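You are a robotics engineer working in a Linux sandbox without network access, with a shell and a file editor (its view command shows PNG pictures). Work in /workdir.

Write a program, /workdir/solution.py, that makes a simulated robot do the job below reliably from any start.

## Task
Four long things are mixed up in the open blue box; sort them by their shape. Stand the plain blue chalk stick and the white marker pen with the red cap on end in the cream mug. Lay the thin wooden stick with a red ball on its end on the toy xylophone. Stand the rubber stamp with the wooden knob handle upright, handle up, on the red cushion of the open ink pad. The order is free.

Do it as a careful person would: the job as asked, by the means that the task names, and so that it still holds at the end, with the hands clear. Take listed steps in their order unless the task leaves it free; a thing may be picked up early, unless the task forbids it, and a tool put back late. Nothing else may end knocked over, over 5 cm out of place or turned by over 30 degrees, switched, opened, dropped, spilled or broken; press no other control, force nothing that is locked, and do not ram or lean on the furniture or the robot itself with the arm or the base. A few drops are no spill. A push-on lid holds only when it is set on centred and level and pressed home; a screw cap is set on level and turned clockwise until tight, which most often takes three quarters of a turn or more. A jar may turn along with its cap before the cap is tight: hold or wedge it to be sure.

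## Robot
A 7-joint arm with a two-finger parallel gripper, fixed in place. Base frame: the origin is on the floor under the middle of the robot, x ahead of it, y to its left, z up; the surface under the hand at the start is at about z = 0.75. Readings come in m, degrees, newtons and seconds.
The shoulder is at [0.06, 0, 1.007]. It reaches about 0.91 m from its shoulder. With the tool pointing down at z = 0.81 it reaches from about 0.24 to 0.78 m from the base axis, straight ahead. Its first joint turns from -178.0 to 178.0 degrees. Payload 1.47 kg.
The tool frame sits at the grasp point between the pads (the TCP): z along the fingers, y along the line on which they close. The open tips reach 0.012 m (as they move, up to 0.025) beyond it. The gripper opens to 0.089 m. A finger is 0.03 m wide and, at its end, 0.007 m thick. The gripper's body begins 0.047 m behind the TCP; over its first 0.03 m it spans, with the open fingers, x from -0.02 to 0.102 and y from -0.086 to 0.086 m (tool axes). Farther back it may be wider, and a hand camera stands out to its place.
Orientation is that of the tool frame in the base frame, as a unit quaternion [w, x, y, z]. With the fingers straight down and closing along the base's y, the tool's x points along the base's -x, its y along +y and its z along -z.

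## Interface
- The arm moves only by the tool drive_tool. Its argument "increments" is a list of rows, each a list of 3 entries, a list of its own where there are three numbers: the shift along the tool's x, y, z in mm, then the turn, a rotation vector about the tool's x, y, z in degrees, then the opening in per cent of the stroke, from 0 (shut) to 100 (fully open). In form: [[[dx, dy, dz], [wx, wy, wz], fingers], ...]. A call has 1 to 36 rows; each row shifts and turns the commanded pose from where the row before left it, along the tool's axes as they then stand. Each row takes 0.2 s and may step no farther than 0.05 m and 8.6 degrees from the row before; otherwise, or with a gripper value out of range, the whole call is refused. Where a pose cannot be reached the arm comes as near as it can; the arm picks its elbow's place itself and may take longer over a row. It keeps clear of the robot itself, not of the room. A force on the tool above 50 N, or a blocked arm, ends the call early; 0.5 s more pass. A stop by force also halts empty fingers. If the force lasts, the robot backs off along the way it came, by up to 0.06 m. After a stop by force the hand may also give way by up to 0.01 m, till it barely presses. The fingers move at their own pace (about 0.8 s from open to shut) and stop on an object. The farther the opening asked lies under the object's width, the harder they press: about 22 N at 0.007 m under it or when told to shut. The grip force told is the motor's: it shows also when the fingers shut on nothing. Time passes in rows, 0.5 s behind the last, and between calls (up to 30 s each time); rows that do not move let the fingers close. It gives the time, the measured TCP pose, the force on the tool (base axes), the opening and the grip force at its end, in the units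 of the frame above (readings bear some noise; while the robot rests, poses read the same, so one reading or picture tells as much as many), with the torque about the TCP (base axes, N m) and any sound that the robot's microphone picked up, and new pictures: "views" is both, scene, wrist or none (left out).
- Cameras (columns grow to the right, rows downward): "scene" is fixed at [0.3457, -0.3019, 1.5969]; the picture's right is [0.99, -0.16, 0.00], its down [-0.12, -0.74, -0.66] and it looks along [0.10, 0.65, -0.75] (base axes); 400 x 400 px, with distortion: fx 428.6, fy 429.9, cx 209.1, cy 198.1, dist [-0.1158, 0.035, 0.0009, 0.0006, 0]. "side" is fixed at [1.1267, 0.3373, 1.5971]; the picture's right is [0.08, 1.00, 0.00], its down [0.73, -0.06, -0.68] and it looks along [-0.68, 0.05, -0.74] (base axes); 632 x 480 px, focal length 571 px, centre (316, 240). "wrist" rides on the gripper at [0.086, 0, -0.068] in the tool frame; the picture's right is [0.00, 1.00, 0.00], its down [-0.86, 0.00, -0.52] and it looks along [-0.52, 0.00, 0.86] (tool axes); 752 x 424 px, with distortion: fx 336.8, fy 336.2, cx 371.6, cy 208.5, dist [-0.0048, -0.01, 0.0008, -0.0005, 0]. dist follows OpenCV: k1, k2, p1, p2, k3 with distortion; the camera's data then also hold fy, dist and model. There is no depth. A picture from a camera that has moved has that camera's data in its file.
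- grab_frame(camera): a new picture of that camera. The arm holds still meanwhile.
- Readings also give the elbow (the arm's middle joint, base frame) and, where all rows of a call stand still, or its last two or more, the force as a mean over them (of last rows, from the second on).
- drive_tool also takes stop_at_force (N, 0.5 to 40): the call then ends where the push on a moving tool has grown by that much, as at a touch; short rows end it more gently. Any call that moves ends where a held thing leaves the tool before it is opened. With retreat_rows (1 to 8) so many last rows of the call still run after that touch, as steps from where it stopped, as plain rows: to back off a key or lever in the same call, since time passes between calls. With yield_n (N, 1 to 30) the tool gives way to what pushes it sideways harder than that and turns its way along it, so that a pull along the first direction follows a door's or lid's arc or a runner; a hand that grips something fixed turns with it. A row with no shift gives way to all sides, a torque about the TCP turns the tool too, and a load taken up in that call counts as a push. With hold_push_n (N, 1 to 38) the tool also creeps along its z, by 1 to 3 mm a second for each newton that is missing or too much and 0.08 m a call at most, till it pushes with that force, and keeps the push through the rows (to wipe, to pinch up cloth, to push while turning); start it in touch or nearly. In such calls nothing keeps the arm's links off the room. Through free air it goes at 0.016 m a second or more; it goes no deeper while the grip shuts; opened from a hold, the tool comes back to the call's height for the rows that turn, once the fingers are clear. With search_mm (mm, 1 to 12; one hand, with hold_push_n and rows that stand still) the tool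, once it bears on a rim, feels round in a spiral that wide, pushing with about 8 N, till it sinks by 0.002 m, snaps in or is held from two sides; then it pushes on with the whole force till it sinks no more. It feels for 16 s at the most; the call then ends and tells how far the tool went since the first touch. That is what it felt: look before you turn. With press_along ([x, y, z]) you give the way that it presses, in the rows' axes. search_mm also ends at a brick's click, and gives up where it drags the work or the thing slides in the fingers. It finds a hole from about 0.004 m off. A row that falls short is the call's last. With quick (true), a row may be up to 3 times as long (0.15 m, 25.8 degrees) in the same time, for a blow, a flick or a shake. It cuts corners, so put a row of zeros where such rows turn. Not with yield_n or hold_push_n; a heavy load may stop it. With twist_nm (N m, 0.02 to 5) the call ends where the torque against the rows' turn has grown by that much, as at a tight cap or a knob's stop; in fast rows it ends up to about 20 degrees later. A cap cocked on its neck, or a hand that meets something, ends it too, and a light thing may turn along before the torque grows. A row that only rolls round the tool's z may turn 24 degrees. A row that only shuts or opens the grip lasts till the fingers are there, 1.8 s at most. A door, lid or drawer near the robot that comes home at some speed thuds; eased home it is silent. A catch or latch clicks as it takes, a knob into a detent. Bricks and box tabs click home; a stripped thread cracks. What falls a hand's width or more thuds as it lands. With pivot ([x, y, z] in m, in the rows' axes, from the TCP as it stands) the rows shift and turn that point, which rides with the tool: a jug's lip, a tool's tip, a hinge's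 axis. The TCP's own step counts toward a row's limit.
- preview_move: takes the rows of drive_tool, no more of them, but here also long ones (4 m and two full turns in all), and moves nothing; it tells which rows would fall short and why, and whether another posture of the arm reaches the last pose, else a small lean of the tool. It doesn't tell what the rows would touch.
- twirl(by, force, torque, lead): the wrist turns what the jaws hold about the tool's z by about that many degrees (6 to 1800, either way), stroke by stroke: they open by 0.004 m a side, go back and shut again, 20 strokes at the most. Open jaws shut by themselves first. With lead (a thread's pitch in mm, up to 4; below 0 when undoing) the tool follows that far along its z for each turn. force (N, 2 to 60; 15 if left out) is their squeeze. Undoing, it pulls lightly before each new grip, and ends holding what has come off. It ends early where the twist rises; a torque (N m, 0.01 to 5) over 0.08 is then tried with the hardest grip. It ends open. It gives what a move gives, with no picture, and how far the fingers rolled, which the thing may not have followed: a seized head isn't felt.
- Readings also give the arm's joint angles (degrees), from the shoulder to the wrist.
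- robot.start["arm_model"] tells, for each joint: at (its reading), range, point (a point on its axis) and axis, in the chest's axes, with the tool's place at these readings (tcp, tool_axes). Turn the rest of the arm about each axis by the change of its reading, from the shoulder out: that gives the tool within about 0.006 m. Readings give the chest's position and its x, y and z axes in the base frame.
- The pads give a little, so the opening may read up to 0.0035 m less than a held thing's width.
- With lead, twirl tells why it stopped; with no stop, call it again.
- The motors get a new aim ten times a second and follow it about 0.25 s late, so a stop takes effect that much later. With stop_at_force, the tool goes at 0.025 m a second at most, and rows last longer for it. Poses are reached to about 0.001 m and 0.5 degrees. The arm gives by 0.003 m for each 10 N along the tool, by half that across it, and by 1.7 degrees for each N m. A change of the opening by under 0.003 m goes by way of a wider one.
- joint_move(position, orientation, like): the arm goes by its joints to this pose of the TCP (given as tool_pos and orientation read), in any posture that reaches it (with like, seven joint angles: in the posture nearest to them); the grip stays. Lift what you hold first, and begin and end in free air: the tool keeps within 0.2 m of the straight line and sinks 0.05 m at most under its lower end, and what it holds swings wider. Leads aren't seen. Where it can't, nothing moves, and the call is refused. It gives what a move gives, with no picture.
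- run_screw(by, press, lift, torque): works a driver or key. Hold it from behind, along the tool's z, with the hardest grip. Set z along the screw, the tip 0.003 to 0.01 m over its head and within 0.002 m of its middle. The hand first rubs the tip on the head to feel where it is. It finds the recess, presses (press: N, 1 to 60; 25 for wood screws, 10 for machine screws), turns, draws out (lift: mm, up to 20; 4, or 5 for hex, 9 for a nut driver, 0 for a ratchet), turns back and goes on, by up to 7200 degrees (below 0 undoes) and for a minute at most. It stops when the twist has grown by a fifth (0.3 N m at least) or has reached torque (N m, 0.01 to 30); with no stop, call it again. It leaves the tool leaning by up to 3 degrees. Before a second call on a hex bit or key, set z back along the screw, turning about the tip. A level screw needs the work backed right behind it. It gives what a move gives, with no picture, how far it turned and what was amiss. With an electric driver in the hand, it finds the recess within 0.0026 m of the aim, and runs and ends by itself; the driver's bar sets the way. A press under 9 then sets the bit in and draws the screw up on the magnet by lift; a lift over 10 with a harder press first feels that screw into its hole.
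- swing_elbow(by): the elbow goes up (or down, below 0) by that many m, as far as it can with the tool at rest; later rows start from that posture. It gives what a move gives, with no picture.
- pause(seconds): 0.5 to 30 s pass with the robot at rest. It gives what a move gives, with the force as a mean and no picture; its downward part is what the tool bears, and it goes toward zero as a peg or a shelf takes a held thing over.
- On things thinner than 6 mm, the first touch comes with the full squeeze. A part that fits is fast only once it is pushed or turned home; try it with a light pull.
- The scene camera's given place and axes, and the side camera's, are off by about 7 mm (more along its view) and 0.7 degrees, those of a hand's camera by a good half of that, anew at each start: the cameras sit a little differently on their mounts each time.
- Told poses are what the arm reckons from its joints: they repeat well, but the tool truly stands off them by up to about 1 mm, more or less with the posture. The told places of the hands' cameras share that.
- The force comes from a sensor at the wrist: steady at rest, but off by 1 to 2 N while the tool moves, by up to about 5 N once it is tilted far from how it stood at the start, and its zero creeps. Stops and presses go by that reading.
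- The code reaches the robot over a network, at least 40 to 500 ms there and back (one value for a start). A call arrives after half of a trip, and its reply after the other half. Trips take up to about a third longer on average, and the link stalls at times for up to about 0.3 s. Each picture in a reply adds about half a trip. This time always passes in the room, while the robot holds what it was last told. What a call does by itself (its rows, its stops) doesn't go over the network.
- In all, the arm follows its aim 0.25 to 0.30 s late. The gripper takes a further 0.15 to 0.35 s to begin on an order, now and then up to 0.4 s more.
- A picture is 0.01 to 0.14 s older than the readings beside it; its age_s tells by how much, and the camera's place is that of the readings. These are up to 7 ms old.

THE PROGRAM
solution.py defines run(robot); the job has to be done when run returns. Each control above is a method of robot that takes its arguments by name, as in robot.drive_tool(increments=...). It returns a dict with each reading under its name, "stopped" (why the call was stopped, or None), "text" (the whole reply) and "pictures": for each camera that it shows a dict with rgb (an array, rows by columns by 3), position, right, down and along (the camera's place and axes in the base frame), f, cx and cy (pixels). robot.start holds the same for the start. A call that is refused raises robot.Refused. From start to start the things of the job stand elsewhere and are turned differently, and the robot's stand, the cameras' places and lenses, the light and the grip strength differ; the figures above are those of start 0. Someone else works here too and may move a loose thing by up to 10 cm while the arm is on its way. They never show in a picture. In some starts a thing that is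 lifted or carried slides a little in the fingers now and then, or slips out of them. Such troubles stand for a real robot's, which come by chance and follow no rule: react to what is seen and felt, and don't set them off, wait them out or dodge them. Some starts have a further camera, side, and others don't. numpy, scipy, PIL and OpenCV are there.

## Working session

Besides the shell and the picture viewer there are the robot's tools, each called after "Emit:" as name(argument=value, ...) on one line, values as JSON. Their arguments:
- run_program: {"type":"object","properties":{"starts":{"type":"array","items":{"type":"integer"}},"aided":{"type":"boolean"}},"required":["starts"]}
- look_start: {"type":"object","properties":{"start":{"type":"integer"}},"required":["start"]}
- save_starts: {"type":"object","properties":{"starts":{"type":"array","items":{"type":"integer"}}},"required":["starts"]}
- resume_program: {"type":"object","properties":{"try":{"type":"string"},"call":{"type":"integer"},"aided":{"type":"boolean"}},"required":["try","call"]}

Start 0 reads:
clock: 0.0
tool_pos: [0.3841, 0.3711, 1.097]
orientation: [0.0, 0.0, 1.0, 0.0]
ft_force: [0.0, 0.0, 0.0]
moment: [0.0, 0.0, 0.0]
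gripper_width: 0.0888
gripper_force: 0.0
joint angles: [48.7, 3.1, 0.2, 91.9, 0.0, 84.9, -131.1]
elbow: [0.1048, 0.0519, 1.2969]
chest position: [0.0001, 0.0001, 1.0069]
chest axes: [[1.0, -0.0002, 0.0], [0.0002, 1.0, 0.0], [0.0, 0.0, 1.0]]
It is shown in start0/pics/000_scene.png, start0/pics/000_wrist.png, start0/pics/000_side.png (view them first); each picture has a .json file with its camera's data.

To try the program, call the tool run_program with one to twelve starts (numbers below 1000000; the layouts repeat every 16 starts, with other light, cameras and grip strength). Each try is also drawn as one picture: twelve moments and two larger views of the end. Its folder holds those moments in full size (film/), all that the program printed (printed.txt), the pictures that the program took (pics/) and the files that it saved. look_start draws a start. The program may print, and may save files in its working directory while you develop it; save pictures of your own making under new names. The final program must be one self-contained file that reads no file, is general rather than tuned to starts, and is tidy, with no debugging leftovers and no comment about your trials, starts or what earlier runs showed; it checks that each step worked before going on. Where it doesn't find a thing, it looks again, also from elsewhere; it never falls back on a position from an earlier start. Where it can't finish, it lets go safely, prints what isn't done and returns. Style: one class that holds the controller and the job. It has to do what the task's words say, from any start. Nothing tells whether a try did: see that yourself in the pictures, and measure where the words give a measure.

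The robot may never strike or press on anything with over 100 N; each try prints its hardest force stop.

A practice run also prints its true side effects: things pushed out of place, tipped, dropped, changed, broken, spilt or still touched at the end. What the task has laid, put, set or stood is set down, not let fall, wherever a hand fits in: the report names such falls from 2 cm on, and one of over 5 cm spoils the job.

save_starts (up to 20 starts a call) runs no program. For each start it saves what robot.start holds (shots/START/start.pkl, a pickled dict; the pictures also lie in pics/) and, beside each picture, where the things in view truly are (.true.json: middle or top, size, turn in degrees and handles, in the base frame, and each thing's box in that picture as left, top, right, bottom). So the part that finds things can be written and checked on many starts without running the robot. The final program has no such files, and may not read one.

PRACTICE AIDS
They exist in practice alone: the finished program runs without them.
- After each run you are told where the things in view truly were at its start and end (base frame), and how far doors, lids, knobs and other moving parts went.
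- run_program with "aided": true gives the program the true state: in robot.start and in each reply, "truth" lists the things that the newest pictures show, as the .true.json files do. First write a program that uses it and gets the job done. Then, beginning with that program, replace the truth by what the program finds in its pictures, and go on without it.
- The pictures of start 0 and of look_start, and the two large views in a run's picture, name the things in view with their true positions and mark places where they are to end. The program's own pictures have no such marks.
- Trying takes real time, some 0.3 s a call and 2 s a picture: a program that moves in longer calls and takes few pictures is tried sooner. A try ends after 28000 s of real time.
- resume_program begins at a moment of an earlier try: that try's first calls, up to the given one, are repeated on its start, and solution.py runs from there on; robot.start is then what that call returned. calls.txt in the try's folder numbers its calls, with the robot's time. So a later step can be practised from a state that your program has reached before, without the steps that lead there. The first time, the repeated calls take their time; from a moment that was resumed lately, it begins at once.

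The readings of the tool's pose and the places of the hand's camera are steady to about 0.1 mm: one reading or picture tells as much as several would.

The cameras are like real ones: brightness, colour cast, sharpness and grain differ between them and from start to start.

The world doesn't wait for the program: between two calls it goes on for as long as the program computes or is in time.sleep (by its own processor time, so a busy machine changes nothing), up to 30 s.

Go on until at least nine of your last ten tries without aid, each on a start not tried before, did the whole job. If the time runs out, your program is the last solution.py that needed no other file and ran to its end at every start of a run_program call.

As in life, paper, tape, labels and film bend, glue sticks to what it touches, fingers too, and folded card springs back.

```bash
cd /workdir; ls -laR . | head -50; for f in start0/pics/*.json; do echo $f; cat $f; echo; done; nproc; free -g; python3 -c "import cv2, numpy, scipy; print(cv2.__version__, numpy.__version__, scipy.__version__)"; pip list 2>/dev/null
```

```text
.:
total 16
drwxr-xr-x  4 agent agent 4096 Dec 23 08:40 .
drwxr-xr-x 22 root  root  4096 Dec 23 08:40 ..
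drwxr-xr-x  2 agent agent 4096 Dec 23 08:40 pics
drwxr-xr-x  3 agent agent 4096 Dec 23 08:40 start0

./pics:
total 8
drwxr-xr-x 2 agent agent 4096 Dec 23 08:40 .
drwxr-xr-x 4 agent agent 4096 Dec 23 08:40 ..

./start0:
total 12
drwxr-xr-x 3 agent agent 4096 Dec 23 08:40 .
drwxr-xr-x 4 agent agent 4096 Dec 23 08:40 ..
drwxr-xr-x 2 agent agent 4096 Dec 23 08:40 pics

./start0/pics:
total 1108
drwxr-xr-x 2 agent agent   4096 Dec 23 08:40 .
drwxr-xr-x 3 agent agent   4096 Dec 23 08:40 ..
-rw-r--r-- 1 agent agent    273 Jan  1  1970 000_scene.json
-rw-r--r-- 1 agent agent 253458 Jan  1  1970 000_scene.png
-rw-r--r-- 1 agent agent    196 Jan  1  1970 000_side.json
-rw-r--r-- 1 agent agent 412298 Jan  1  1970 000_side.png
-rw-r--r-- 1 agent agent    273 Jan  1  1970 000_wrist.json
-rw-r--r-- 1 agent agent 442651 Jan  1  1970 000_wrist.png
start0/pics/000_scene.json
{"position": [0.3457, -0.3019, 1.5969], "right": [0.9879, -0.1551, 0.0], "down": [-0.1165, -0.7421, -0.66], "along": [0.1024, 0.652, -0.7512], "f": 428.6, "cx": 209.1, "cy": 198.1, "fy": 429.9, "dist": [-0.1158, 0.035, 0.0009, 0.0006, 0], "model": "radial", "age_s": 0.049}
start0/pics/000_side.json
{"position": [1.1267, 0.3373, 1.5971], "right": [0.0777, 0.997, 0.0], "down": [0.7336, -0.0572, -0.6771], "along": [-0.6751, 0.0526, -0.7359], "f": 570.9, "cx": 316.0, "cy": 240.0, "age_s": 0.106}
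start0/pics/000_wrist.json
{"position": [0.2977, 0.3725, 1.1638], "right": [-0.0016, 1.0, 0.0022], "down": [0.8563, 0.0002, 0.5165], "along": [0.5165, 0.0028, -0.8563], "f": 336.8, "cx": 371.6, "cy": 208.5, "fy": 336.2, "dist": [-0.0048, -0.01, 0.0008, -0.0005, 0], "model": "radial", "age_s": 0.043}
2
               total        used        free      shared  buff/cache   available
Mem:               3           0           3           0           0           3
Swap:              0           0           0
4.12.0 2.3.5 1.16.1
```

View /workdir/start0/pics/000_scene.png

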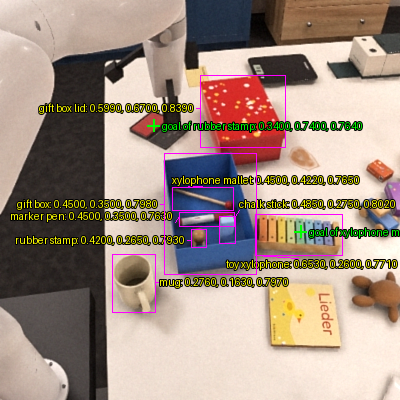

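View /workdir/start0/pics/000_wrist.png

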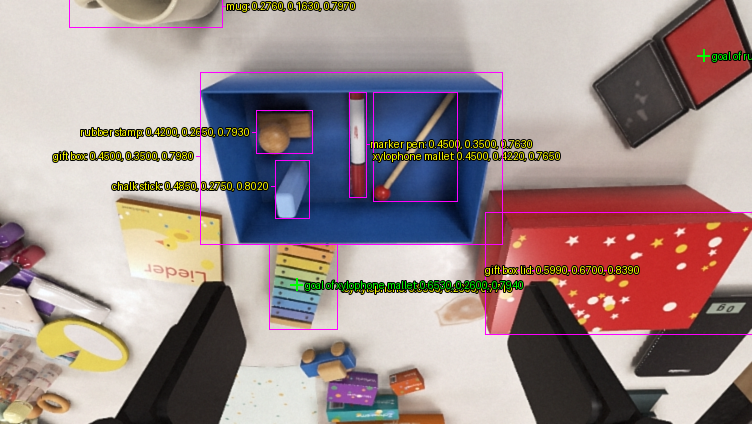

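View /workdir/start0/pics/000_side.png

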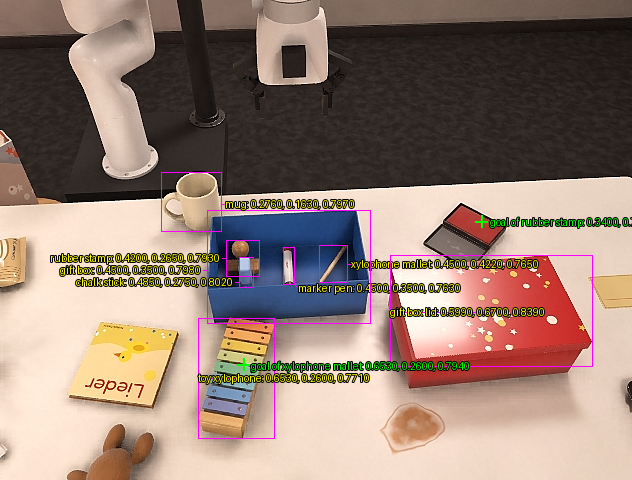

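Emit:
save_starts(starts=[0,1,2,3,4,5,6,7,8,9,10,11,12,13,14,15,16,17,18,19])

```text
shots/0: start.pkl, pics/000_scene.true.json, pics/000_wrist.true.json, pics/000_side.true.json
shots/1: start.pkl, pics/000_scene.true.json, pics/000_wrist.true.json, pics/000_side.true.json
shots/2: start.pkl, pics/000_scene.true.json, pics/000_wrist.true.json, pics/000_side.true.json
shots/3: start.pkl, pics/000_scene.true.json, pics/000_wrist.true.json, pics/000_side.true.json
shots/4: start.pkl, pics/000_scene.true.json, pics/000_wrist.true.json, pics/000_side.true.json
shots/5: start.pkl, pics/000_scene.true.json, pics/000_wrist.true.json, pics/000_side.true.json
shots/6: start.pkl, pics/000_scene.true.json, pics/000_wrist.true.json, pics/000_side.true.json
shots/7: start.pkl, pics/000_scene.true.json, pics/000_wrist.true.json, pics/000_side.true.json
shots/8: start.pkl, pics/000_scene.true.json, pics/000_wrist.true.json, pics/000_side.true.json
shots/9: start.pkl, pics/000_scene.true.json, pics/000_wrist.true.json, pics/000_side.true.json
shots/10: start.pkl, pics/000_scene.true.json, pics/000_wrist.true.json, pics/000_side.true.json
shots/11: start.pkl, pics/000_scene.true.json, pics/000_wrist.true.json, pics/000_side.true.json
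shots/12: start.pkl, pics/000_scene.true.json, pics/000_wrist.true.json, pics/000_side.true.json
shots/13: start.pkl, pics/000_scene.true.json, pics/000_wrist.true.json, pics/000_side.true.json
shots/14: start.pkl, pics/000_scene.true.json, pics/000_wrist.true.json, pics/000_side.true.json
shots/15: start.pkl, pics/000_scene.true.json, pics/000_wrist.true.json, pics/000_side.true.json
shots/16: start.pkl, pics/000_scene.true.json, pics/000_wrist.true.json, pics/000_side.true.json
shots/17: start.pkl, pics/000_scene.true.json, pics/000_wrist.true.json, pics/000_side.true.json
shots/18: start.pkl, pics/000_scene.true.json, pics/000_wrist.true.json, pics/000_side.true.json
shots/19: start.pkl, pics/000_scene.true.json, pics/000_wrist.true.json, pics/000_side.true.json
```

```bash
cd /workdir; ls -la shots/0 shots/0/pics; cat shots/0/pics/000_scene.true.json; echo; cat shots/0/pics/000_wrist.true.json; echo; python3 -c "
import pickle
s=pickle.load(open('shots/0/start.pkl','rb'))
for k,v in s.items():
    if k=='pictures':
        for c,p in v.items(): print(c,{a:(b if a!='rgb' else b.shape) for a,b in p.items()})
    else: print(k,v)
"; python3 -m pip list 2>/dev/null; python3 --version; which gcc g++
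```

```text
shots/0:
total 2308
drwxr-xr-x  3 agent agent    4096 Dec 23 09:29 .
drwxr-xr-x 22 agent agent    4096 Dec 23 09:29 ..
drwxr-xr-x  2 agent agent    4096 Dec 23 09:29 pics
-rw-r--r--  1 agent agent 2349916 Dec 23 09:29 start.pkl

shots/0/pics:
total 1128
drwxr-xr-x 2 agent agent   4096 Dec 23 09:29 .
drwxr-xr-x 3 agent agent   4096 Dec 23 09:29 ..
-rw-r--r-- 1 agent agent    273 Jan  1  1970 000_scene.json
-rw-r--r-- 1 agent agent 250647 Jan  1  1970 000_scene.png
-rw-r--r-- 1 agent agent   1548 Jan  1  1970 000_scene.true.json
-rw-r--r-- 1 agent agent    196 Jan  1  1970 000_side.json
-rw-r--r-- 1 agent agent 413980 Jan  1  1970 000_side.png
-rw-r--r-- 1 agent agent   1549 Jan  1  1970 000_side.true.json
-rw-r--r-- 1 agent agent    273 Jan  1  1970 000_wrist.json
-rw-r--r-- 1 agent agent 448722 Jan  1  1970 000_wrist.png
-rw-r--r-- 1 agent agent   1544 Jan  1  1970 000_wrist.true.json
{"time_s": 0.0, "things": [{"name": "chalk stick", "centre": [0.485, 0.275, 0.802], "size": [0.02, 0.031, 0.096], "yaw": -90.0, "tilt": 0, "foot_top_z": [0.754, 0.85], "box": [219, 216, 235, 243]}, {"name": "rubber stamp", "centre": [0.42, 0.265, 0.793], "size": [0.062, 0.032, 0.078], "yaw": -90.0, "tilt": 0, "foot_top_z": [0.754, 0.832], "handles": [[0.42, 0.265, 0.815]], "box": [191, 229, 206, 247]}, {"name": "ink pad", "top": [0.34, 0.74, 0.764], "size": [0.096, 0.058], "yaw": -135.0}, {"name": "marker pen", "centre": [0.45, 0.35, 0.763], "size": [0.135, 0.02, 0.018], "yaw": 0.0, "tilt": 0, "foot_top_z": [0.754, 0.772], "box": [179, 212, 234, 226]}, {"name": "xylophone mallet", "centre": [0.45, 0.422, 0.765], "size": [0.171, 0.021, 0.022], "yaw": -32.0, "tilt": 0, "foot_top_z": [0.754, 0.776], "box": [172, 187, 233, 210]}, {"name": "toy xylophone", "centre": [0.653, 0.26, 0.771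], "size": [0.079, 0.193, 0.042], "yaw": -105.0, "tilt": 0, "foot_top_z": [0.75, 0.792], "box": [255, 214, 342, 255]}, {"name": "gift box", "centre": [0.45, 0.35, 0.798], "size": [0.273, 0.173, 0.097], "yaw": -90.0, "tilt": 0, "foot_top_z": [0.75, 0.847], "box": [164, 153, 256, 274]}, {"name": "mug", "centre": [0.276, 0.163, 0.797], "size": [0.116, 0.078, 0.095], "yaw": -74.0, "tilt": 0, "foot_top_z": [0.75, 0.845], "handles": [[0.291, 0.111, 0.805]], "box": [112, 254, 155, 312]}, {"name": "gift box lid", "centre": [0.599, 0.67, 0.839], "size": [0.28, 0.18, 0.02], "yaw": -88.0, "tilt": 0, "foot_top_z": [0.829, 0.849], "box": [200, 75, 285, 147]}]}
{"time_s": 0.0, "things": [{"name": "chalk stick", "centre": [0.485, 0.275, 0.802], "size": [0.02, 0.031, 0.096], "yaw": -90.0, "tilt": 0, "foot_top_z": [0.754, 0.85], "box": [275, 160, 309, 218]}, {"name": "rubber stamp", "centre": [0.42, 0.265, 0.793], "size": [0.062, 0.032, 0.078], "yaw": -90.0, "tilt": 0, "foot_top_z": [0.754, 0.832], "handles": [[0.42, 0.265, 0.815]], "box": [256, 110, 312, 153]}, {"name": "ink pad", "top": [0.34, 0.74, 0.764], "size": [0.096, 0.058], "yaw": -135.0}, {"name": "marker pen", "centre": [0.45, 0.35, 0.763], "size": [0.135, 0.02, 0.018], "yaw": 0.0, "tilt": 0, "foot_top_z": [0.754, 0.772], "box": [349, 92, 366, 197]}, {"name": "xylophone mallet", "centre": [0.45, 0.422, 0.765], "size": [0.171, 0.021, 0.022], "yaw": -32.0, "tilt": 0, "foot_top_z": [0.754, 0.776], "box": [373, 92, 457, 201]}, {"name": "toy xylophone", "centre": [0.653, 0.26, 0.771], "size": [0.079, 0.193, 0.042], "yaw": -105.0, "tilt": 0, "foot_top_z": [0.75, 0.792], "box": [269, 244, 337, 329]}, {"name": "gift box", "centre": [0.45, 0.35, 0.798], "size": [0.273, 0.173, 0.097], "yaw": -90.0, "tilt": 0, "foot_top_z": [0.75, 0.847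], "box": [200, 72, 502, 244]}, {"name": "mug", "centre": [0.276, 0.163, 0.797], "size": [0.116, 0.078, 0.095], "yaw": -74.0, "tilt": 0, "foot_top_z": [0.75, 0.845], "handles": [[0.291, 0.111, 0.805]], "box": [69, -17, 222, 27]}, {"name": "gift box lid", "centre": [0.599, 0.67, 0.839], "size": [0.28, 0.18, 0.02], "yaw": -88.0, "tilt": 0, "foot_top_z": [0.829, 0.849], "box": [485, 212, 757, 334]}]}
stopped None
text clock: 0.0
tool_pos: [0.3841, 0.3711, 1.097]
orientation: [0.0, 0.0, 1.0, 0.0]
ft_force: [0.0, 0.0, 0.0]
moment: [0.0, 0.0, 0.0]
gripper_width: 0.0888
gripper_force: 0.0
joint angles: [48.7, 3.1, 0.2, 91.9, 0.0, 84.9, -131.1]
elbow: [0.1048, 0.0519, 1.2969]
chest position: [0.0001, 0.0001, 1.0069]
chest axes: [[1.0, -0.0002, 0.0], [0.0002, 1.0, 0.0], [0.0, 0.0, 1.0]]
clock 0.0
tool_pos [0.3841, 0.3711, 1.097]
orientation [0.0, 0.0, 1.0, 0.0]
ft_force [0.0, 0.0, 0.0]
moment [0.0, 0.0, 0.0]
gripper_width 0.0888
gripper_force 0.0
joint angles [48.7, 3.1, 0.2, 91.9, 0.0, 84.9, -131.1]
elbow [0.1048, 0.0519, 1.2969]
chest position [0.0001, 0.0001, 1.0069]
chest axes [[1.0, -0.0002, 0.0], [0.0002, 1.0, 0.0], [0.0, 0.0, 1.0]]
scene {'position': array([ 0.3457, -0.3019,  1.5969]), 'right': array([ 0.9879, -0.1551,  0.    ]), 'down': array([-0.1165, -0.7421, -0.66  ]), 'along': array([ 0.1024,  0.652 , -0.7512]), 'f': 428.6, 'cx': 209.1, 'cy': 198.1, 'fy': 429.9, 'dist': array([-0.1158,  0.035 ,  0.0009,  0.0006,  0.    ]), 'model': 'radial', 'age_s': 0.049, 'rgb': (400, 400, 3)}
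wrist {'position': array([0.2977, 0.3725, 1.1638]), 'right': array([-0.0016,  1.    ,  0.0022]), 'down': array([8.563e-01, 2.000e-04, 5.165e-01]), 'along': array([ 0.5165,  0.0028, -0.8563]), 'f': 336.8, 'cx': 371.6, 'cy': 208.5, 'fy': 336.2, 'dist': array([-0.0048, -0.01  ,  0.0008, -0.0005,  0.    ]), 'model': 'radial', 'age_s': 0.043, 'rgb': (424, 752, 3)}
side {'position': array([1.1267, 0.3373, 1.5971]), 'right': array([0.0777, 0.997 , 0.    ]), 'down': array([ 0.7336, -0.0572, -0.6771]), 'along': array([-0.6751,  0.0526, -0.7359]), 'f': 570.9, 'cx': 316.0, 'cy': 240.0, 'age_s': 0.106, 'rgb': (480, 632, 3)}
arm_model {'at': [48.72, 3.14, 0.15, 91.93, 0.02, 84.9, -131.15], 'range': [[-175.0, 175.0], [-116.0, 118.0], [-175.0, 175.0], [-3.0, 181.0], [-175.0, 175.0], [-95.0, 178.0], [-175.0, 175.0]], 'point': [[0.06, 0.0, 0.0], [0.06, 0.0, 0.0], [0.0706, 0.0121, 0.2926], [0.1051, 0.0516, 0.2897], [0.334, 0.3137, 0.3366], [0.334, 0.3137, 0.3366], [0.3839, 0.371, 0.2396]], 'axis': [[0.0, 0.0, 1.0], [-0.7515, 0.6597, 0.0], [0.0362, 0.0412, 0.9985], [-0.7533, 0.6577, 0.0001], [0.6551, 0.7503, -0.0884], [-0.7533, 0.6577, 0.0004], [0.0, 0.0006, -1.0]], 'slides': [False, False, False, False, False, False, False], 'tcp': [0.3839, 0.3711, 0.0898], 'tool_axes': [[-1.0, -0.0004, 0.0], [-0.0004, 1.0, 0.0006], [0.0, 0.0006, -1.0]]}
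Python 3.13.15which: no gcc in (/usr/local/sbin:/usr/local/bin:/usr/sbin:/usr/bin:/sbin:/bin)
which: no g++ in (/usr/local/sbin:/usr/local/bin:/usr/sbin:/usr/bin:/sbin:/bin)
```

```bash
cd /workdir; mkdir -p dev; cat > dev/montage.py <<'E'
import pickle, numpy as np, cv2, sys, json
def load(s): return pickle.load(open(f'/workdir/shots/{s}/start.pkl','rb'))
def grid(ims, cols):
    h=max(i.shape[0] for i in ims); w=max(i.shape[1] for i in ims)
    rows=(len(ims)+cols-1)//cols
    G=np.zeros((rows*h,cols*w,3),np.uint8)
    for k,i in enumerate(ims):
        G[k//cols*h:k//cols*h+i.shape[0],k%cols*w:k%cols*w+i.shape[1]]=i
    return G
if __name__=='__main__':
    cam=sys.argv[1]; cols=int(sys.argv[2]); out=sys.argv[3]
    ims=[]
    for s in sys.argv[4:]:
        p=load(s)['pictures']
        if cam not in p: continue
        im=p[cam]['rgb'][:,:,::-1].copy()
        cv2.putText(im,s,(5,20),0,0.7,(0,255,0),2)
        ims.append(im)
    cv2.imwrite(out,grid(ims,cols))
E
python3 dev/montage.py scene 4 dev/m_scene.png $(seq 0 15); python3 dev/montage.py wrist 2 dev/m_w0.png $(seq 0 7); python3 dev/montage.py wrist 2 dev/m_w1.png $(seq 8 15)
python3 - <<'E'
import json,pickle
for s in range(20):
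    st=pickle.load(open(f'/workdir/shots/{s}/start.pkl','rb'))
    print('==',s,st['tool_pos'],st['orientation'],st['joint angles'],list(st['pictures']), st['chest position'])
    th={}
    for c in ['scene','wrist','side']:
        for t in json.load(open(f'/workdir/shots/{s}/pics/000_{c}.true.json'))['things']: th[t['name']]=t
    for n,t in sorted(th.items()):
        print('  ',n,t.get('centre',t.get('top')),t['size'],t['yaw'],t.get('tilt'),t.get('foot_top_z'),t.get('handles',''))
E
```

```text
== 0 [0.3841, 0.3711, 1.097] [0.0, 0.0, 1.0, 0.0] [48.7, 3.1, 0.2, 91.9, 0.0, 84.9, -131.1] ['scene', 'wrist', 'side'] [0.0001, 0.0001, 1.0069]
   chalk stick [0.485, 0.275, 0.802] [0.02, 0.031, 0.096] -90.0 0 [0.754, 0.85] 
   gift box [0.45, 0.35, 0.798] [0.273, 0.173, 0.097] -90.0 0 [0.75, 0.847] 
   gift box lid [0.599, 0.67, 0.839] [0.28, 0.18, 0.02] -88.0 0 [0.829, 0.849] 
   ink pad [0.34, 0.74, 0.764] [0.096, 0.058] -135.0 None None 
   marker pen [0.45, 0.35, 0.763] [0.135, 0.02, 0.018] 0.0 0 [0.754, 0.772] 
   mug [0.276, 0.163, 0.797] [0.116, 0.078, 0.095] -74.0 0 [0.75, 0.845] [[0.291, 0.111, 0.805]]
   rubber stamp [0.42, 0.265, 0.793] [0.062, 0.032, 0.078] -90.0 0 [0.754, 0.832] [[0.42, 0.265, 0.815]]
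   toy xylophone [0.653, 0.26, 0.771] [0.079, 0.193, 0.042] -105.0 0 [0.75, 0.792] 
   xylophone mallet [0.45, 0.422, 0.765] [0.171, 0.021, 0.022] -32.0 0 [0.754, 0.776] 
== 1 [0.3299, 0.1395, 1.0632] [-0.001, 0.0, 1.0, -0.001] [62.9, -38.9, -25.0, 131.3, -15.5, 85.3, -135.7] ['scene', 'wrist', 'side'] [-0.0, -0.0, 1.007]
   chalk stick [0.535, 0.225, 0.802] [0.02, 0.031, 0.096] -90.0 0 [0.754, 0.85] 
   gift box [0.5, 0.3, 0.798] [0.273, 0.173, 0.097] -90.0 0 [0.75, 0.847] 
   ink pad [0.371, 0.696, 0.764] [0.096, 0.058] -81.0 None None 
   marker pen [0.5, 0.3, 0.763] [0.135, 0.02, 0.018] 0.0 0 [0.754, 0.772] 
   mug [0.327, 0.209, 0.797] [0.116, 0.078, 0.095] -40.0 0 [0.75, 0.845] [[0.368, 0.175, 0.805]]
   rubber stamp [0.47, 0.215, 0.793] [0.062, 0.032, 0.078] -90.0 0 [0.754, 0.832] [[0.47, 0.215, 0.815]]
   toy xylophone [0.74, 0.318, 0.771] [0.079, 0.193, 0.042] 84.0 0 [0.75, 0.792] 
   xylophone mallet [0.5, 0.372, 0.765] [0.171, 0.021, 0.022] -32.0 0 [0.754, 0.776] 
== 2 [0.236, 0.4038, 1.0598] [0.0, 0.0, 1.0, 0.0] [65.3, -7.6, 1.1, 109.9, 0.1, 77.7, -113.7] ['scene', 'wrist', 'side'] [0.0001, 0.0, 1.0069]
   chalk stick [0.485, 0.175, 0.802] [0.02, 0.031, 0.096] -90.0 0 [0.754, 0.85] 
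   gift box [0.45, 0.25, 0.798] [0.273, 0.173, 0.097] -90.0 0 [0.75, 0.847] 
   ink pad [0.366, 0.504, 0.758] [0.11, 0.144, 0.016] -148.0 0 [0.75, 0.766] 
   marker pen [0.45, 0.25, 0.763] [0.135, 0.02, 0.018] 0.0 0 [0.754, 0.772] 
   mug [0.446, -0.09, 0.757] [0.051, 0.051] -78.0 None None 
   rubber stamp [0.42, 0.165, 0.793] [0.062, 0.032, 0.078] -90.0 0 [0.754, 0.832] [[0.42, 0.165, 0.815]]
   toy xylophone [0.681, 0.202, 0.771] [0.079, 0.193, 0.042] 94.0 0 [0.75, 0.792] 
   xylophone mallet [0.45, 0.322, 0.765] [0.171, 0.021, 0.022] -32.0 0 [0.754, 0.776] 
== 3 [0.3487, 0.1502, 1.033] [0.0, 0.0, 1.0, 0.0] [60.1, -34.0, -25.3, 133.5, -14.1, 78.2, -138.4] ['scene', 'wrist', 'side'] [-0.0001, -0.0, 1.007]
   chalk stick [0.537, -0.219, 0.802] [0.02, 0.031, 0.096] -135.0 0 [0.754, 0.85] 
   gift box [0.566, -0.141, 0.798] [0.273, 0.173, 0.097] -135.0 0 [0.75, 0.847] 
   ink pad [0.825, 0.325, 0.764] [0.096, 0.058] -175.0 None None 
   marker pen [0.566, -0.141, 0.763] [0.135, 0.02, 0.018] -45.0 0 [0.754, 0.772] 
   mug [0.328, -0.114, 0.797] [0.116, 0.078, 0.095] -56.0 0 [0.75, 0.845] [[0.359, -0.158, 0.805]]
   rubber stamp [0.484, -0.18, 0.793] [0.062, 0.032, 0.078] -135.0 0 [0.754, 0.832] [[0.484, -0.18, 0.815]]
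   toy xylophone [0.683, -0.287, 0.771] [0.079, 0.193, 0.042] 115.0 0 [0.75, 0.792] 
   xylophone mallet [0.617, -0.091, 0.765] [0.171, 0.021, 0.022] -77.0 0 [0.754, 0.776] 
== 4 [0.2858, 0.42, 1.0895] [0.0, 0.0, 1.0, 0.0] [61.1, -0.2, 0.7, 97.0, 0.0, 83.2, -118.2] ['scene', 'wrist', 'side'] [0.0001, 0.0, 1.0071]
   chalk stick [0.535, 0.225, 0.802] [0.02, 0.031, 0.096] -90.0 0 [0.754, 0.85] 
   gift box [0.5, 0.3, 0.798] [0.273, 0.173, 0.097] -90.0 0 [0.75, 0.847] 
   ink pad [0.314, 0.685, 0.758] [0.11, 0.144, 0.016] 77.0 0 [0.75, 0.766] 
   marker pen [0.5, 0.3, 0.763] [0.135, 0.02, 0.018] 0.0 0 [0.754, 0.772] 
   mug [0.354, -0.068, 0.757] [0.051, 0.051] 176.0 None None 
   rubber stamp [0.47, 0.215, 0.793] [0.062, 0.032, 0.078] -90.0 0 [0.754, 0.832] [[0.47, 0.215, 0.815]]
   toy xylophone [0.671, 0.234, 0.771] [0.079, 0.193, 0.042] 170.0 0 [0.75, 0.792] 
   xylophone mallet [0.5, 0.372, 0.765] [0.171, 0.021, 0.022] -32.0 0 [0.754, 0.776] 
== 5 [0.1746, 0.3399, 1.0407] [0.0, 0.0, 1.0, 0.0] [71.0, -23.4, 0.3, 127.7, 0.1, 75.7, -108.7] ['scene', 'wrist', 'side'] [-0.0001, 0.0001, 1.007]
   chalk stick [0.485, 0.175, 0.802] [0.02, 0.031, 0.096] -90.0 0 [0.754, 0.85] 
   gift box [0.45, 0.25, 0.798] [0.273, 0.173, 0.097] -90.0 0 [0.75, 0.847] 
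   ink pad [0.365, 0.662, 0.764] [0.096, 0.058] -166.0 None None 
   marker pen [0.45, 0.25, 0.763] [0.135, 0.02, 0.018] 0.0 0 [0.754, 0.772] 
   mug [0.389, -0.079, 0.757] [0.051, 0.051] -104.0 None None 
   rubber stamp [0.42, 0.165, 0.793] [0.062, 0.032, 0.078] -90.0 0 [0.754, 0.832] [[0.42, 0.165, 0.815]]
   toy xylophone [0.708, 0.191, 0.771] [0.079, 0.193, 0.042] 87.0 0 [0.75, 0.792] 
   xylophone mallet [0.45, 0.322, 0.765] [0.171, 0.021, 0.022] -32.0 0 [0.754, 0.776] 
== 6 [0.4471, -0.2061, 1.128] [-0.001, -0.001, 1.0, 0.0] [-35.4, -6.6, 6.8, 97.7, 0.7, 88.9, 151.3] ['scene', 'wrist', 'side'] [0.0002, 0.0, 1.007]
   chalk stick [0.485, -0.475, 0.802] [0.02, 0.031, 0.096] -90.0 0 [0.754, 0.85] 
   gift box [0.599, -0.08, 0.798] [0.273, 0.173, 0.097] -88.0 0 [0.75, 0.847] 
   gift box lid [0.599, -0.08, 0.839] [0.28, 0.18, 0.02] -88.0 0 [0.829, 0.849] 
   ink pad [0.375, 0.127, 0.764] [0.096, 0.058] -144.0 None None 
   marker pen [0.45, -0.4, 0.763] [0.135, 0.02, 0.018] 0.0 0 [0.754, 0.772] 
   mug [0.345, -0.607, 0.757] [0.051, 0.051] -75.0 None None 
   rubber stamp [0.42, -0.485, 0.793] [0.062, 0.032, 0.078] -90.0 0 [0.754, 0.832] [[0.42, -0.485, 0.815]]
   toy xylophone [0.701, -0.372, 0.771] [0.079, 0.193, 0.042] 175.0 0 [0.75, 0.792] 
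   xylophone mallet [0.45, -0.328, 0.765] [0.171, 0.021, 0.022] -32.0 0 [0.754, 0.776] 
== 7 [0.4673, 0.229, 1.0798] [0.0, 0.001, 1.0, 0.0] [29.1, -2.2, 0.2, 100.9, 0.0, 81.3, -150.6] ['scene', 'wrist', 'side'] [0.0, -0.0001, 1.0069]
   chalk stick [0.535, 0.225, 0.802] [0.02, 0.031, 0.096] -90.0 0 [0.754, 0.85] 
   gift box [0.5, 0.3, 0.798] [0.273, 0.173, 0.097] -90.0 0 [0.75, 0.847] 
   ink pad [0.326, 0.423, 0.758] [0.11, 0.144, 0.016] 10.0 0 [0.75, 0.766] 
   marker pen [0.5, 0.3, 0.763] [0.135, 0.02, 0.018] 0.0 0 [0.754, 0.772] 
   mug [0.31, -0.058, 0.797] [0.116, 0.078, 0.095] -37.0 0 [0.75, 0.845] [[0.353, -0.09, 0.805]]
   rubber stamp [0.47, 0.215, 0.793] [0.062, 0.032, 0.078] -90.0 0 [0.754, 0.832] [[0.47, 0.215, 0.815]]
   song book [0.661, 0.02, 0.756] [0.14, 0.14, 0.012] -102.0 0 [0.75, 0.762] 
   toy xylophone [0.734, 0.332, 0.771] [0.079, 0.193, 0.042] 174.0 0 [0.75, 0.792] 
   xylophone mallet [0.5, 0.372, 0.765] [0.171, 0.021, 0.022] -32.0 0 [0.754, 0.776] 
== 8 [0.3881, 0.0892, 1.0559] [0.002, 0.001, 1.0, 0.0] [64.9, -36.4, -36.7, 127.3, -21.0, 83.5, -143.6] ['scene', 'wrist', 'side'] [0.0, 0.0, 1.0072]
   chalk stick [0.485, 0.225, 0.802] [0.02, 0.031, 0.096] -90.0 0 [0.754, 0.85] 
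   gift box [0.45, 0.3, 0.798] [0.273, 0.173, 0.097] -90.0 0 [0.75, 0.847] 
   ink pad [0.375, 0.609, 0.764] [0.096, 0.058] -112.0 None None 
   marker pen [0.45, 0.3, 0.763] [0.135, 0.02, 0.018] 0.0 0 [0.754, 0.772] 
   mug [0.238, 0.102, 0.797] [0.116, 0.078, 0.095] 73.0 0 [0.75, 0.845] [[0.254, 0.153, 0.805]]
   nail polish bottle cap [0.623, -0.205, 0.795] [0.016, 0.016, 0.06] -90.0 0 [0.765, 0.825] 
   rubber stamp [0.42, 0.215, 0.793] [0.062, 0.032, 0.078] -90.0 0 [0.754, 0.832] [[0.42, 0.215, 0.815]]
   song book [0.611, 0.02, 0.756] [0.14, 0.14, 0.012] -102.0 0 [0.75, 0.762] 
   toy xylophone [0.641, 0.319, 0.771] [0.079, 0.193, 0.042] 0.0 0 [0.75, 0.792] 
   xylophone mallet [0.45, 0.372, 0.765] [0.171, 0.021, 0.022] -32.0 0 [0.754, 0.776] 
== 9 [0.4395, 0.1392, 1.0234] [0.0, 0.001, 1.0, -0.001] [94.1, -33.8, -59.2, 120.8, -29.1, 79.7, -134.4] ['scene', 'wrist', 'side'] [0.0, 0.0, 1.0068]
   chalk stick [0.535, 0.225, 0.802] [0.02, 0.031, 0.096] -90.0 0 [0.754, 0.85] 
   gift box [0.5, 0.3, 0.798] [0.273, 0.173, 0.097] -90.0 0 [0.75, 0.847] 
   ink pad [0.415, 0.627, 0.764] [0.096, 0.058] -108.0 None None 
   marker pen [0.5, 0.3, 0.763] [0.135, 0.02, 0.018] 0.0 0 [0.754, 0.772] 
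   mug [0.406, 0.038, 0.797] [0.116, 0.078, 0.095] -83.0 0 [0.75, 0.845] [[0.413, -0.015, 0.805]]
   rubber stamp [0.47, 0.215, 0.793] [0.062, 0.032, 0.078] -90.0 0 [0.754, 0.832] [[0.47, 0.215, 0.815]]
   song book [0.661, 0.02, 0.756] [0.14, 0.14, 0.012] -102.0 0 [0.75, 0.762] 
   toy xylophone [0.748, 0.261, 0.771] [0.079, 0.193, 0.042] -111.0 0 [0.75, 0.792] 
   xylophone mallet [0.5, 0.372, 0.765] [0.171, 0.021, 0.022] -32.0 0 [0.754, 0.776] 
== 10 [0.3916, -0.0146, 1.0699] [0.0, 0.0, 1.0, 0.0] [81.4, -60.7, -47.5, 122.8, -41.3, 103.3, -138.0] ['scene', 'wrist', 'side'] [0.0002, 0.0002, 1.007]
   chalk stick [0.485, 0.225, 0.802] [0.02, 0.031, 0.096] -90.0 0 [0.754, 0.85] 
   ink pad [0.397, 0.734, 0.764] [0.096, 0.058] 41.0 None None 
   marker pen [0.45, 0.3, 0.763] [0.135, 0.02, 0.018] 0.0 0 [0.754, 0.772] 
   mug [0.274, 0.093, 0.797] [0.116, 0.078, 0.095] 165.0 0 [0.75, 0.845] [[0.222, 0.107, 0.805]]
   nail polish bottle [0.581, -0.217, 0.786] [0.027, 0.027, 0.072] -90.0 0 [0.75, 0.822] 
   nail polish bottle cap [0.608, -0.232, 0.795] [0.016, 0.016, 0.06] -90.0 0 [0.765, 0.825] 
   rubber stamp [0.42, 0.215, 0.793] [0.062, 0.032, 0.078] -90.0 0 [0.754, 0.832] [[0.42, 0.215, 0.815]]
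   song book [0.611, 0.02, 0.756] [0.14, 0.14, 0.012] -102.0 0 [0.75, 0.762] 
   toy xylophone [0.697, 0.229, 0.771] [0.079, 0.193, 0.042] 127.0 0 [0.75, 0.792] 
   xylophone mallet [0.45, 0.372, 0.765] [0.171, 0.021, 0.022] -32.0 0 [0.754, 0.776] 
== 11 [0.4089, 0.276, 1.048] [0.001, 0.0, 1.0, 0.001] [38.6, -6.8, -0.2, 111.1, 0.0, 75.6, -141.7] ['scene', 'wrist', 'side'] [-0.0, -0.0001, 1.0072]
   chalk stick [0.535, 0.225, 0.802] [0.02, 0.031, 0.096] -90.0 0 [0.754, 0.85] 
   gift box [0.5, 0.3, 0.798] [0.273, 0.173, 0.097] -90.0 0 [0.75, 0.847] 
   ink pad [0.278, 0.734, 0.764] [0.096, 0.058] -91.0 None None 
   marker pen [0.5, 0.3, 0.763] [0.135, 0.02, 0.018] 0.0 0 [0.754, 0.772] 
   mug [0.317, -0.084, 0.757] [0.051, 0.051] -28.0 None None 
   rubber stamp [0.47, 0.215, 0.793] [0.062, 0.032, 0.078] -90.0 0 [0.754, 0.832] [[0.47, 0.215, 0.815]]
   toy xylophone [0.735, 0.276, 0.771] [0.079, 0.193, 0.042] -161.0 0 [0.75, 0.792] 
   xylophone mallet [0.5, 0.372, 0.765] [0.171, 0.021, 0.022] -32.0 0 [0.754, 0.776] 
== 12 [0.4419, 0.0228, 1.1038] [0.002, 0.001, 1.0, 0.0] [81.0, -40.0, -52.2, 111.0, -30.8, 95.2, -146.8] ['scene', 'wrist', 'side'] [0.0001, 0.0, 1.007]
   chalk stick [0.485, 0.225, 0.802] [0.02, 0.031, 0.096] -90.0 0 [0.754, 0.85] 
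   gift box [0.45, 0.3, 0.798] [0.273, 0.173, 0.097] -90.0 0 [0.75, 0.847] 
   ink pad [0.272, 0.532, 0.764] [0.096, 0.058] -105.0 None None 
   marker pen [0.45, 0.3, 0.763] [0.135, 0.02, 0.018] 0.0 0 [0.754, 0.772] 
   mug [0.312, 0.076, 0.797] [0.116, 0.078, 0.095] -158.0 0 [0.75, 0.845] [[0.263, 0.056, 0.805]]
   nail polish bottle [0.581, -0.217, 0.786] [0.027, 0.027, 0.072] -90.0 0 [0.75, 0.822] 
   nail polish bottle cap [0.527, -0.289, 0.795] [0.016, 0.016, 0.06] -90.0 0 [0.765, 0.825] 
   rubber stamp [0.42, 0.215, 0.793] [0.062, 0.032, 0.078] -90.0 0 [0.754, 0.832] [[0.42, 0.215, 0.815]]
   song book [0.611, 0.02, 0.756] [0.14, 0.14, 0.012] -102.0 0 [0.75, 0.762] 
   toy xylophone [0.719, 0.264, 0.771] [0.079, 0.193, 0.042] -92.0 0 [0.75, 0.792] 
   xylophone mallet [0.45, 0.372, 0.765] [0.171, 0.021, 0.022] -32.0 0 [0.754, 0.776] 
== 13 [0.4201, 0.2305, 1.0523] [0.0, 0.0, 1.0, 0.0] [43.8, -10.3, -10.1, 113.7, -1.9, 76.4, -145.7] ['scene', 'wrist', 'side'] [0.0, -0.0003, 1.0069]
   chalk stick [0.485, 0.175, 0.802] [0.02, 0.031, 0.096] -90.0 0 [0.754, 0.85] 
   gift box [0.45, 0.25, 0.798] [0.273, 0.173, 0.097] -90.0 0 [0.75, 0.847] 
   gift box lid [0.599, 0.57, 0.839] [0.28, 0.18, 0.02] -88.0 0 [0.829, 0.849] 
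   ink pad [0.291, 0.584, 0.764] [0.096, 0.058] -45.0 None None 
   marker pen [0.45, 0.25, 0.763] [0.135, 0.02, 0.018] 0.0 0 [0.754, 0.772] 
   mug [0.35, -0.023, 0.797] [0.116, 0.078, 0.095] -16.0 0 [0.75, 0.845] [[0.402, -0.038, 0.805]]
   rubber stamp [0.42, 0.165, 0.793] [0.062, 0.032, 0.078] -90.0 0 [0.754, 0.832] [[0.42, 0.165, 0.815]]
   song book [0.611, -0.03, 0.756] [0.14, 0.14, 0.012] -102.0 0 [0.75, 0.762] 
   toy xylophone [0.702, 0.295, 0.771] [0.079, 0.193, 0.042] 146.0 0 [0.75, 0.792] 
   xylophone mallet [0.45, 0.322, 0.765] [0.171, 0.021, 0.022] -32.0 0 [0.754, 0.776] 
== 14 [0.3693, 0.3857, 1.0901] [0.0, 0.0, 1.0, 0.0] [51.0, 3.4, 0.3, 92.8, 0.0, 83.9, -128.7] ['scene', 'wrist', 'side'] [-0.0, -0.0001, 1.0069]
   chalk stick [0.485, 0.275, 0.802] [0.02, 0.031, 0.096] -90.0 0 [0.754, 0.85] 
   gift box [0.45, 0.35, 0.798] [0.273, 0.173, 0.097] -90.0 0 [0.75, 0.847] 
   gift box lid [0.599, 0.67, 0.839] [0.28, 0.18, 0.02] -88.0 0 [0.829, 0.849] 
   ink pad [0.326, 0.802, 0.764] [0.096, 0.058] 70.0 None None 
   marker pen [0.45, 0.35, 0.763] [0.135, 0.02, 0.018] 0.0 0 [0.754, 0.772] 
   mug [0.391, 0.084, 0.797] [0.116, 0.078, 0.095] -78.0 0 [0.75, 0.845] [[0.402, 0.032, 0.805]]
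   rubber stamp [0.42, 0.265, 0.793] [0.062, 0.032, 0.078] -90.0 0 [0.754, 0.832] [[0.42, 0.265, 0.815]]
   toy xylophone [0.7, 0.31, 0.771] [0.079, 0.193, 0.042] 152.0 0 [0.75, 0.792] 
   xylophone mallet [0.45, 0.422, 0.765] [0.171, 0.021, 0.022] -32.0 0 [0.754, 0.776] 
== 15 [0.3286, 0.2373, 1.1297] [0.0, 0.001, 1.0, 0.0] [44.5, -21.8, -2.3, 111.7, -0.9, 90.1, -137.6] ['scene', 'wrist', 'side'] [0.0001, 0.0002, 1.0071]
   chalk stick [0.485, 0.225, 0.802] [0.02, 0.031, 0.096] -90.0 0 [0.754, 0.85] 
   gift box [0.45, 0.3, 0.798] [0.273, 0.173, 0.097] -90.0 0 [0.75, 0.847] 
   ink pad [0.324, 0.665, 0.764] [0.096, 0.058] -41.0 None None 
   marker pen [0.45, 0.3, 0.763] [0.135, 0.02, 0.018] 0.0 0 [0.754, 0.772] 
   mug [0.262, 0.021, 0.797] [0.116, 0.078, 0.095] 55.0 0 [0.75, 0.845] [[0.293, 0.064, 0.805]]
   rubber stamp [0.42, 0.215, 0.793] [0.062, 0.032, 0.078] -90.0 0 [0.754, 0.832] [[0.42, 0.215, 0.815]]
   toy xylophone [0.703, 0.371, 0.771] [0.079, 0.193, 0.042] -100.0 0 [0.75, 0.792] 
   xylophone mallet [0.45, 0.372, 0.765] [0.171, 0.021, 0.022] -32.0 0 [0.754, 0.776] 
== 16 [0.3421, 0.4101, 1.1132] [0.0, 0.0, 1.0, 0.0] [55.1, 4.7, 0.4, 87.3, 0.0, 88.0, -124.5] ['scene', 'wrist', 'side'] [-0.0001, -0.0001, 1.0069]
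   chalk stick [0.485, 0.275, 0.802] [0.02, 0.031, 0.096] -90.0 0 [0.754, 0.85] 
   gift box [0.45, 0.35, 0.798] [0.273, 0.173, 0.097] -90.0 0 [0.75, 0.847] 
   ink pad [0.339, 0.74, 0.764] [0.096, 0.058] -135.0 None None 
   marker pen [0.45, 0.35, 0.763] [0.135, 0.02, 0.018] 0.0 0 [0.754, 0.772] 
   mug [0.276, 0.163, 0.797] [0.116, 0.078, 0.095] -74.0 0 [0.75, 0.845] [[0.291, 0.111, 0.805]]
   rubber stamp [0.42, 0.265, 0.793] [0.062, 0.032, 0.078] -90.0 0 [0.754, 0.832] [[0.42, 0.265, 0.815]]
   toy xylophone [0.653, 0.26, 0.771] [0.079, 0.193, 0.042] -105.0 0 [0.75, 0.792] 
   xylophone mallet [0.45, 0.422, 0.765] [0.171, 0.021, 0.022] -32.0 0 [0.754, 0.776] 
== 17 [0.4121, 0.2099, 1.0663] [-0.001, -0.002, 1.0, -0.002] [63.5, -15.4, -28.3, 114.4, -7.5, 79.4, -142.8] ['scene', 'wrist', 'side'] [0.0, 0.0001, 1.0069]
   chalk stick [0.535, 0.225, 0.802] [0.02, 0.031, 0.096] -90.0 0 [0.754, 0.85] 
   gift box [0.5, 0.3, 0.798] [0.273, 0.173, 0.097] -90.0 0 [0.75, 0.847] 
   ink pad [0.371, 0.696, 0.764] [0.096, 0.058] -81.0 None None 
   marker pen [0.5, 0.3, 0.763] [0.135, 0.02, 0.018] 0.0 0 [0.754, 0.772] 
   mug [0.327, 0.21, 0.797] [0.116, 0.078, 0.095] -40.0 0 [0.75, 0.845] [[0.368, 0.175, 0.805]]
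   rubber stamp [0.47, 0.215, 0.793] [0.062, 0.032, 0.078] -90.0 0 [0.754, 0.832] [[0.47, 0.215, 0.815]]
   song book [0.661, 0.02, 0.756] [0.14, 0.14, 0.012] -102.0 0 [0.75, 0.762] 
   toy xylophone [0.74, 0.318, 0.771] [0.079, 0.193, 0.042] 84.0 0 [0.75, 0.792] 
   xylophone mallet [0.5, 0.372, 0.765] [0.171, 0.021, 0.022] -32.0 0 [0.754, 0.776] 
== 18 [0.3657, 0.1418, 1.1076] [0.001, 0.0, 1.0, 0.002] [67.6, -32.8, -30.0, 118.9, -15.6, 90.0, -138.4] ['scene', 'wrist', 'side'] [0.0001, -0.0001, 1.0069]
   chalk stick [0.485, 0.175, 0.802] [0.02, 0.031, 0.096] -90.0 0 [0.754, 0.85] 
   gift box [0.45, 0.25, 0.798] [0.273, 0.173, 0.097] -90.0 0 [0.75, 0.847] 
   ink pad [0.347, 0.535, 0.764] [0.096, 0.058] -148.0 None None 
   marker pen [0.45, 0.25, 0.763] [0.135, 0.02, 0.018] 0.0 0 [0.754, 0.772] 
   mug [0.45, -0.108, 0.797] [0.116, 0.078, 0.095] -78.0 0 [0.75, 0.845] [[0.46, -0.16, 0.805]]
   rubber stamp [0.42, 0.165, 0.793] [0.062, 0.032, 0.078] -90.0 0 [0.754, 0.832] [[0.42, 0.165, 0.815]]
   toy xylophone [0.681, 0.202, 0.771] [0.079, 0.193, 0.042] 94.0 0 [0.75, 0.792] 
   xylophone mallet [0.45, 0.322, 0.765] [0.171, 0.021, 0.022] -32.0 0 [0.754, 0.776] 
== 19 [0.2145, -0.2886, 1.061] [0.0, 0.0, 1.0, 0.0] [-59.6, -29.6, -1.8, 129.0, -0.9, 80.6, 119.0] ['scene', 'wrist', 'side'] [-0.0, -0.0001, 1.007]
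   chalk stick [0.537, -0.219, 0.802] [0.02, 0.031, 0.096] -135.0 0 [0.754, 0.85] 
   ink pad [0.825, 0.325, 0.764] [0.096, 0.058] -175.0 None None 
   marker pen [0.566, -0.141, 0.763] [0.135, 0.02, 0.018] -45.0 0 [0.754, 0.772] 
   mug [0.328, -0.114, 0.797] [0.116, 0.078, 0.095] -56.0 0 [0.75, 0.845] [[0.359, -0.158, 0.805]]
   nail polish bottle [0.204, -0.612, 0.786] [0.027, 0.027, 0.072] -135.0 0 [0.75, 0.822] 
   nail polish bottle cap [0.301, -0.629, 0.795] [0.016, 0.016, 0.06] -135.0 0 [0.765, 0.825] 
   rice cake bag [0.114, -0.595, 0.791] [0.123, 0.175, 0.028] 134.0 7 [0.765, 0.818] 
   rubber stamp [0.484, -0.18, 0.793] [0.062, 0.032, 0.078] -135.0 0 [0.754, 0.832] [[0.484, -0.18, 0.815]]
   toy xylophone [0.683, -0.287, 0.771] [0.079, 0.193, 0.042] 115.0 0 [0.75, 0.792] 
   xylophone mallet [0.617, -0.091, 0.765] [0.171, 0.021, 0.022] -77.0 0 [0.754, 0.776] 
```

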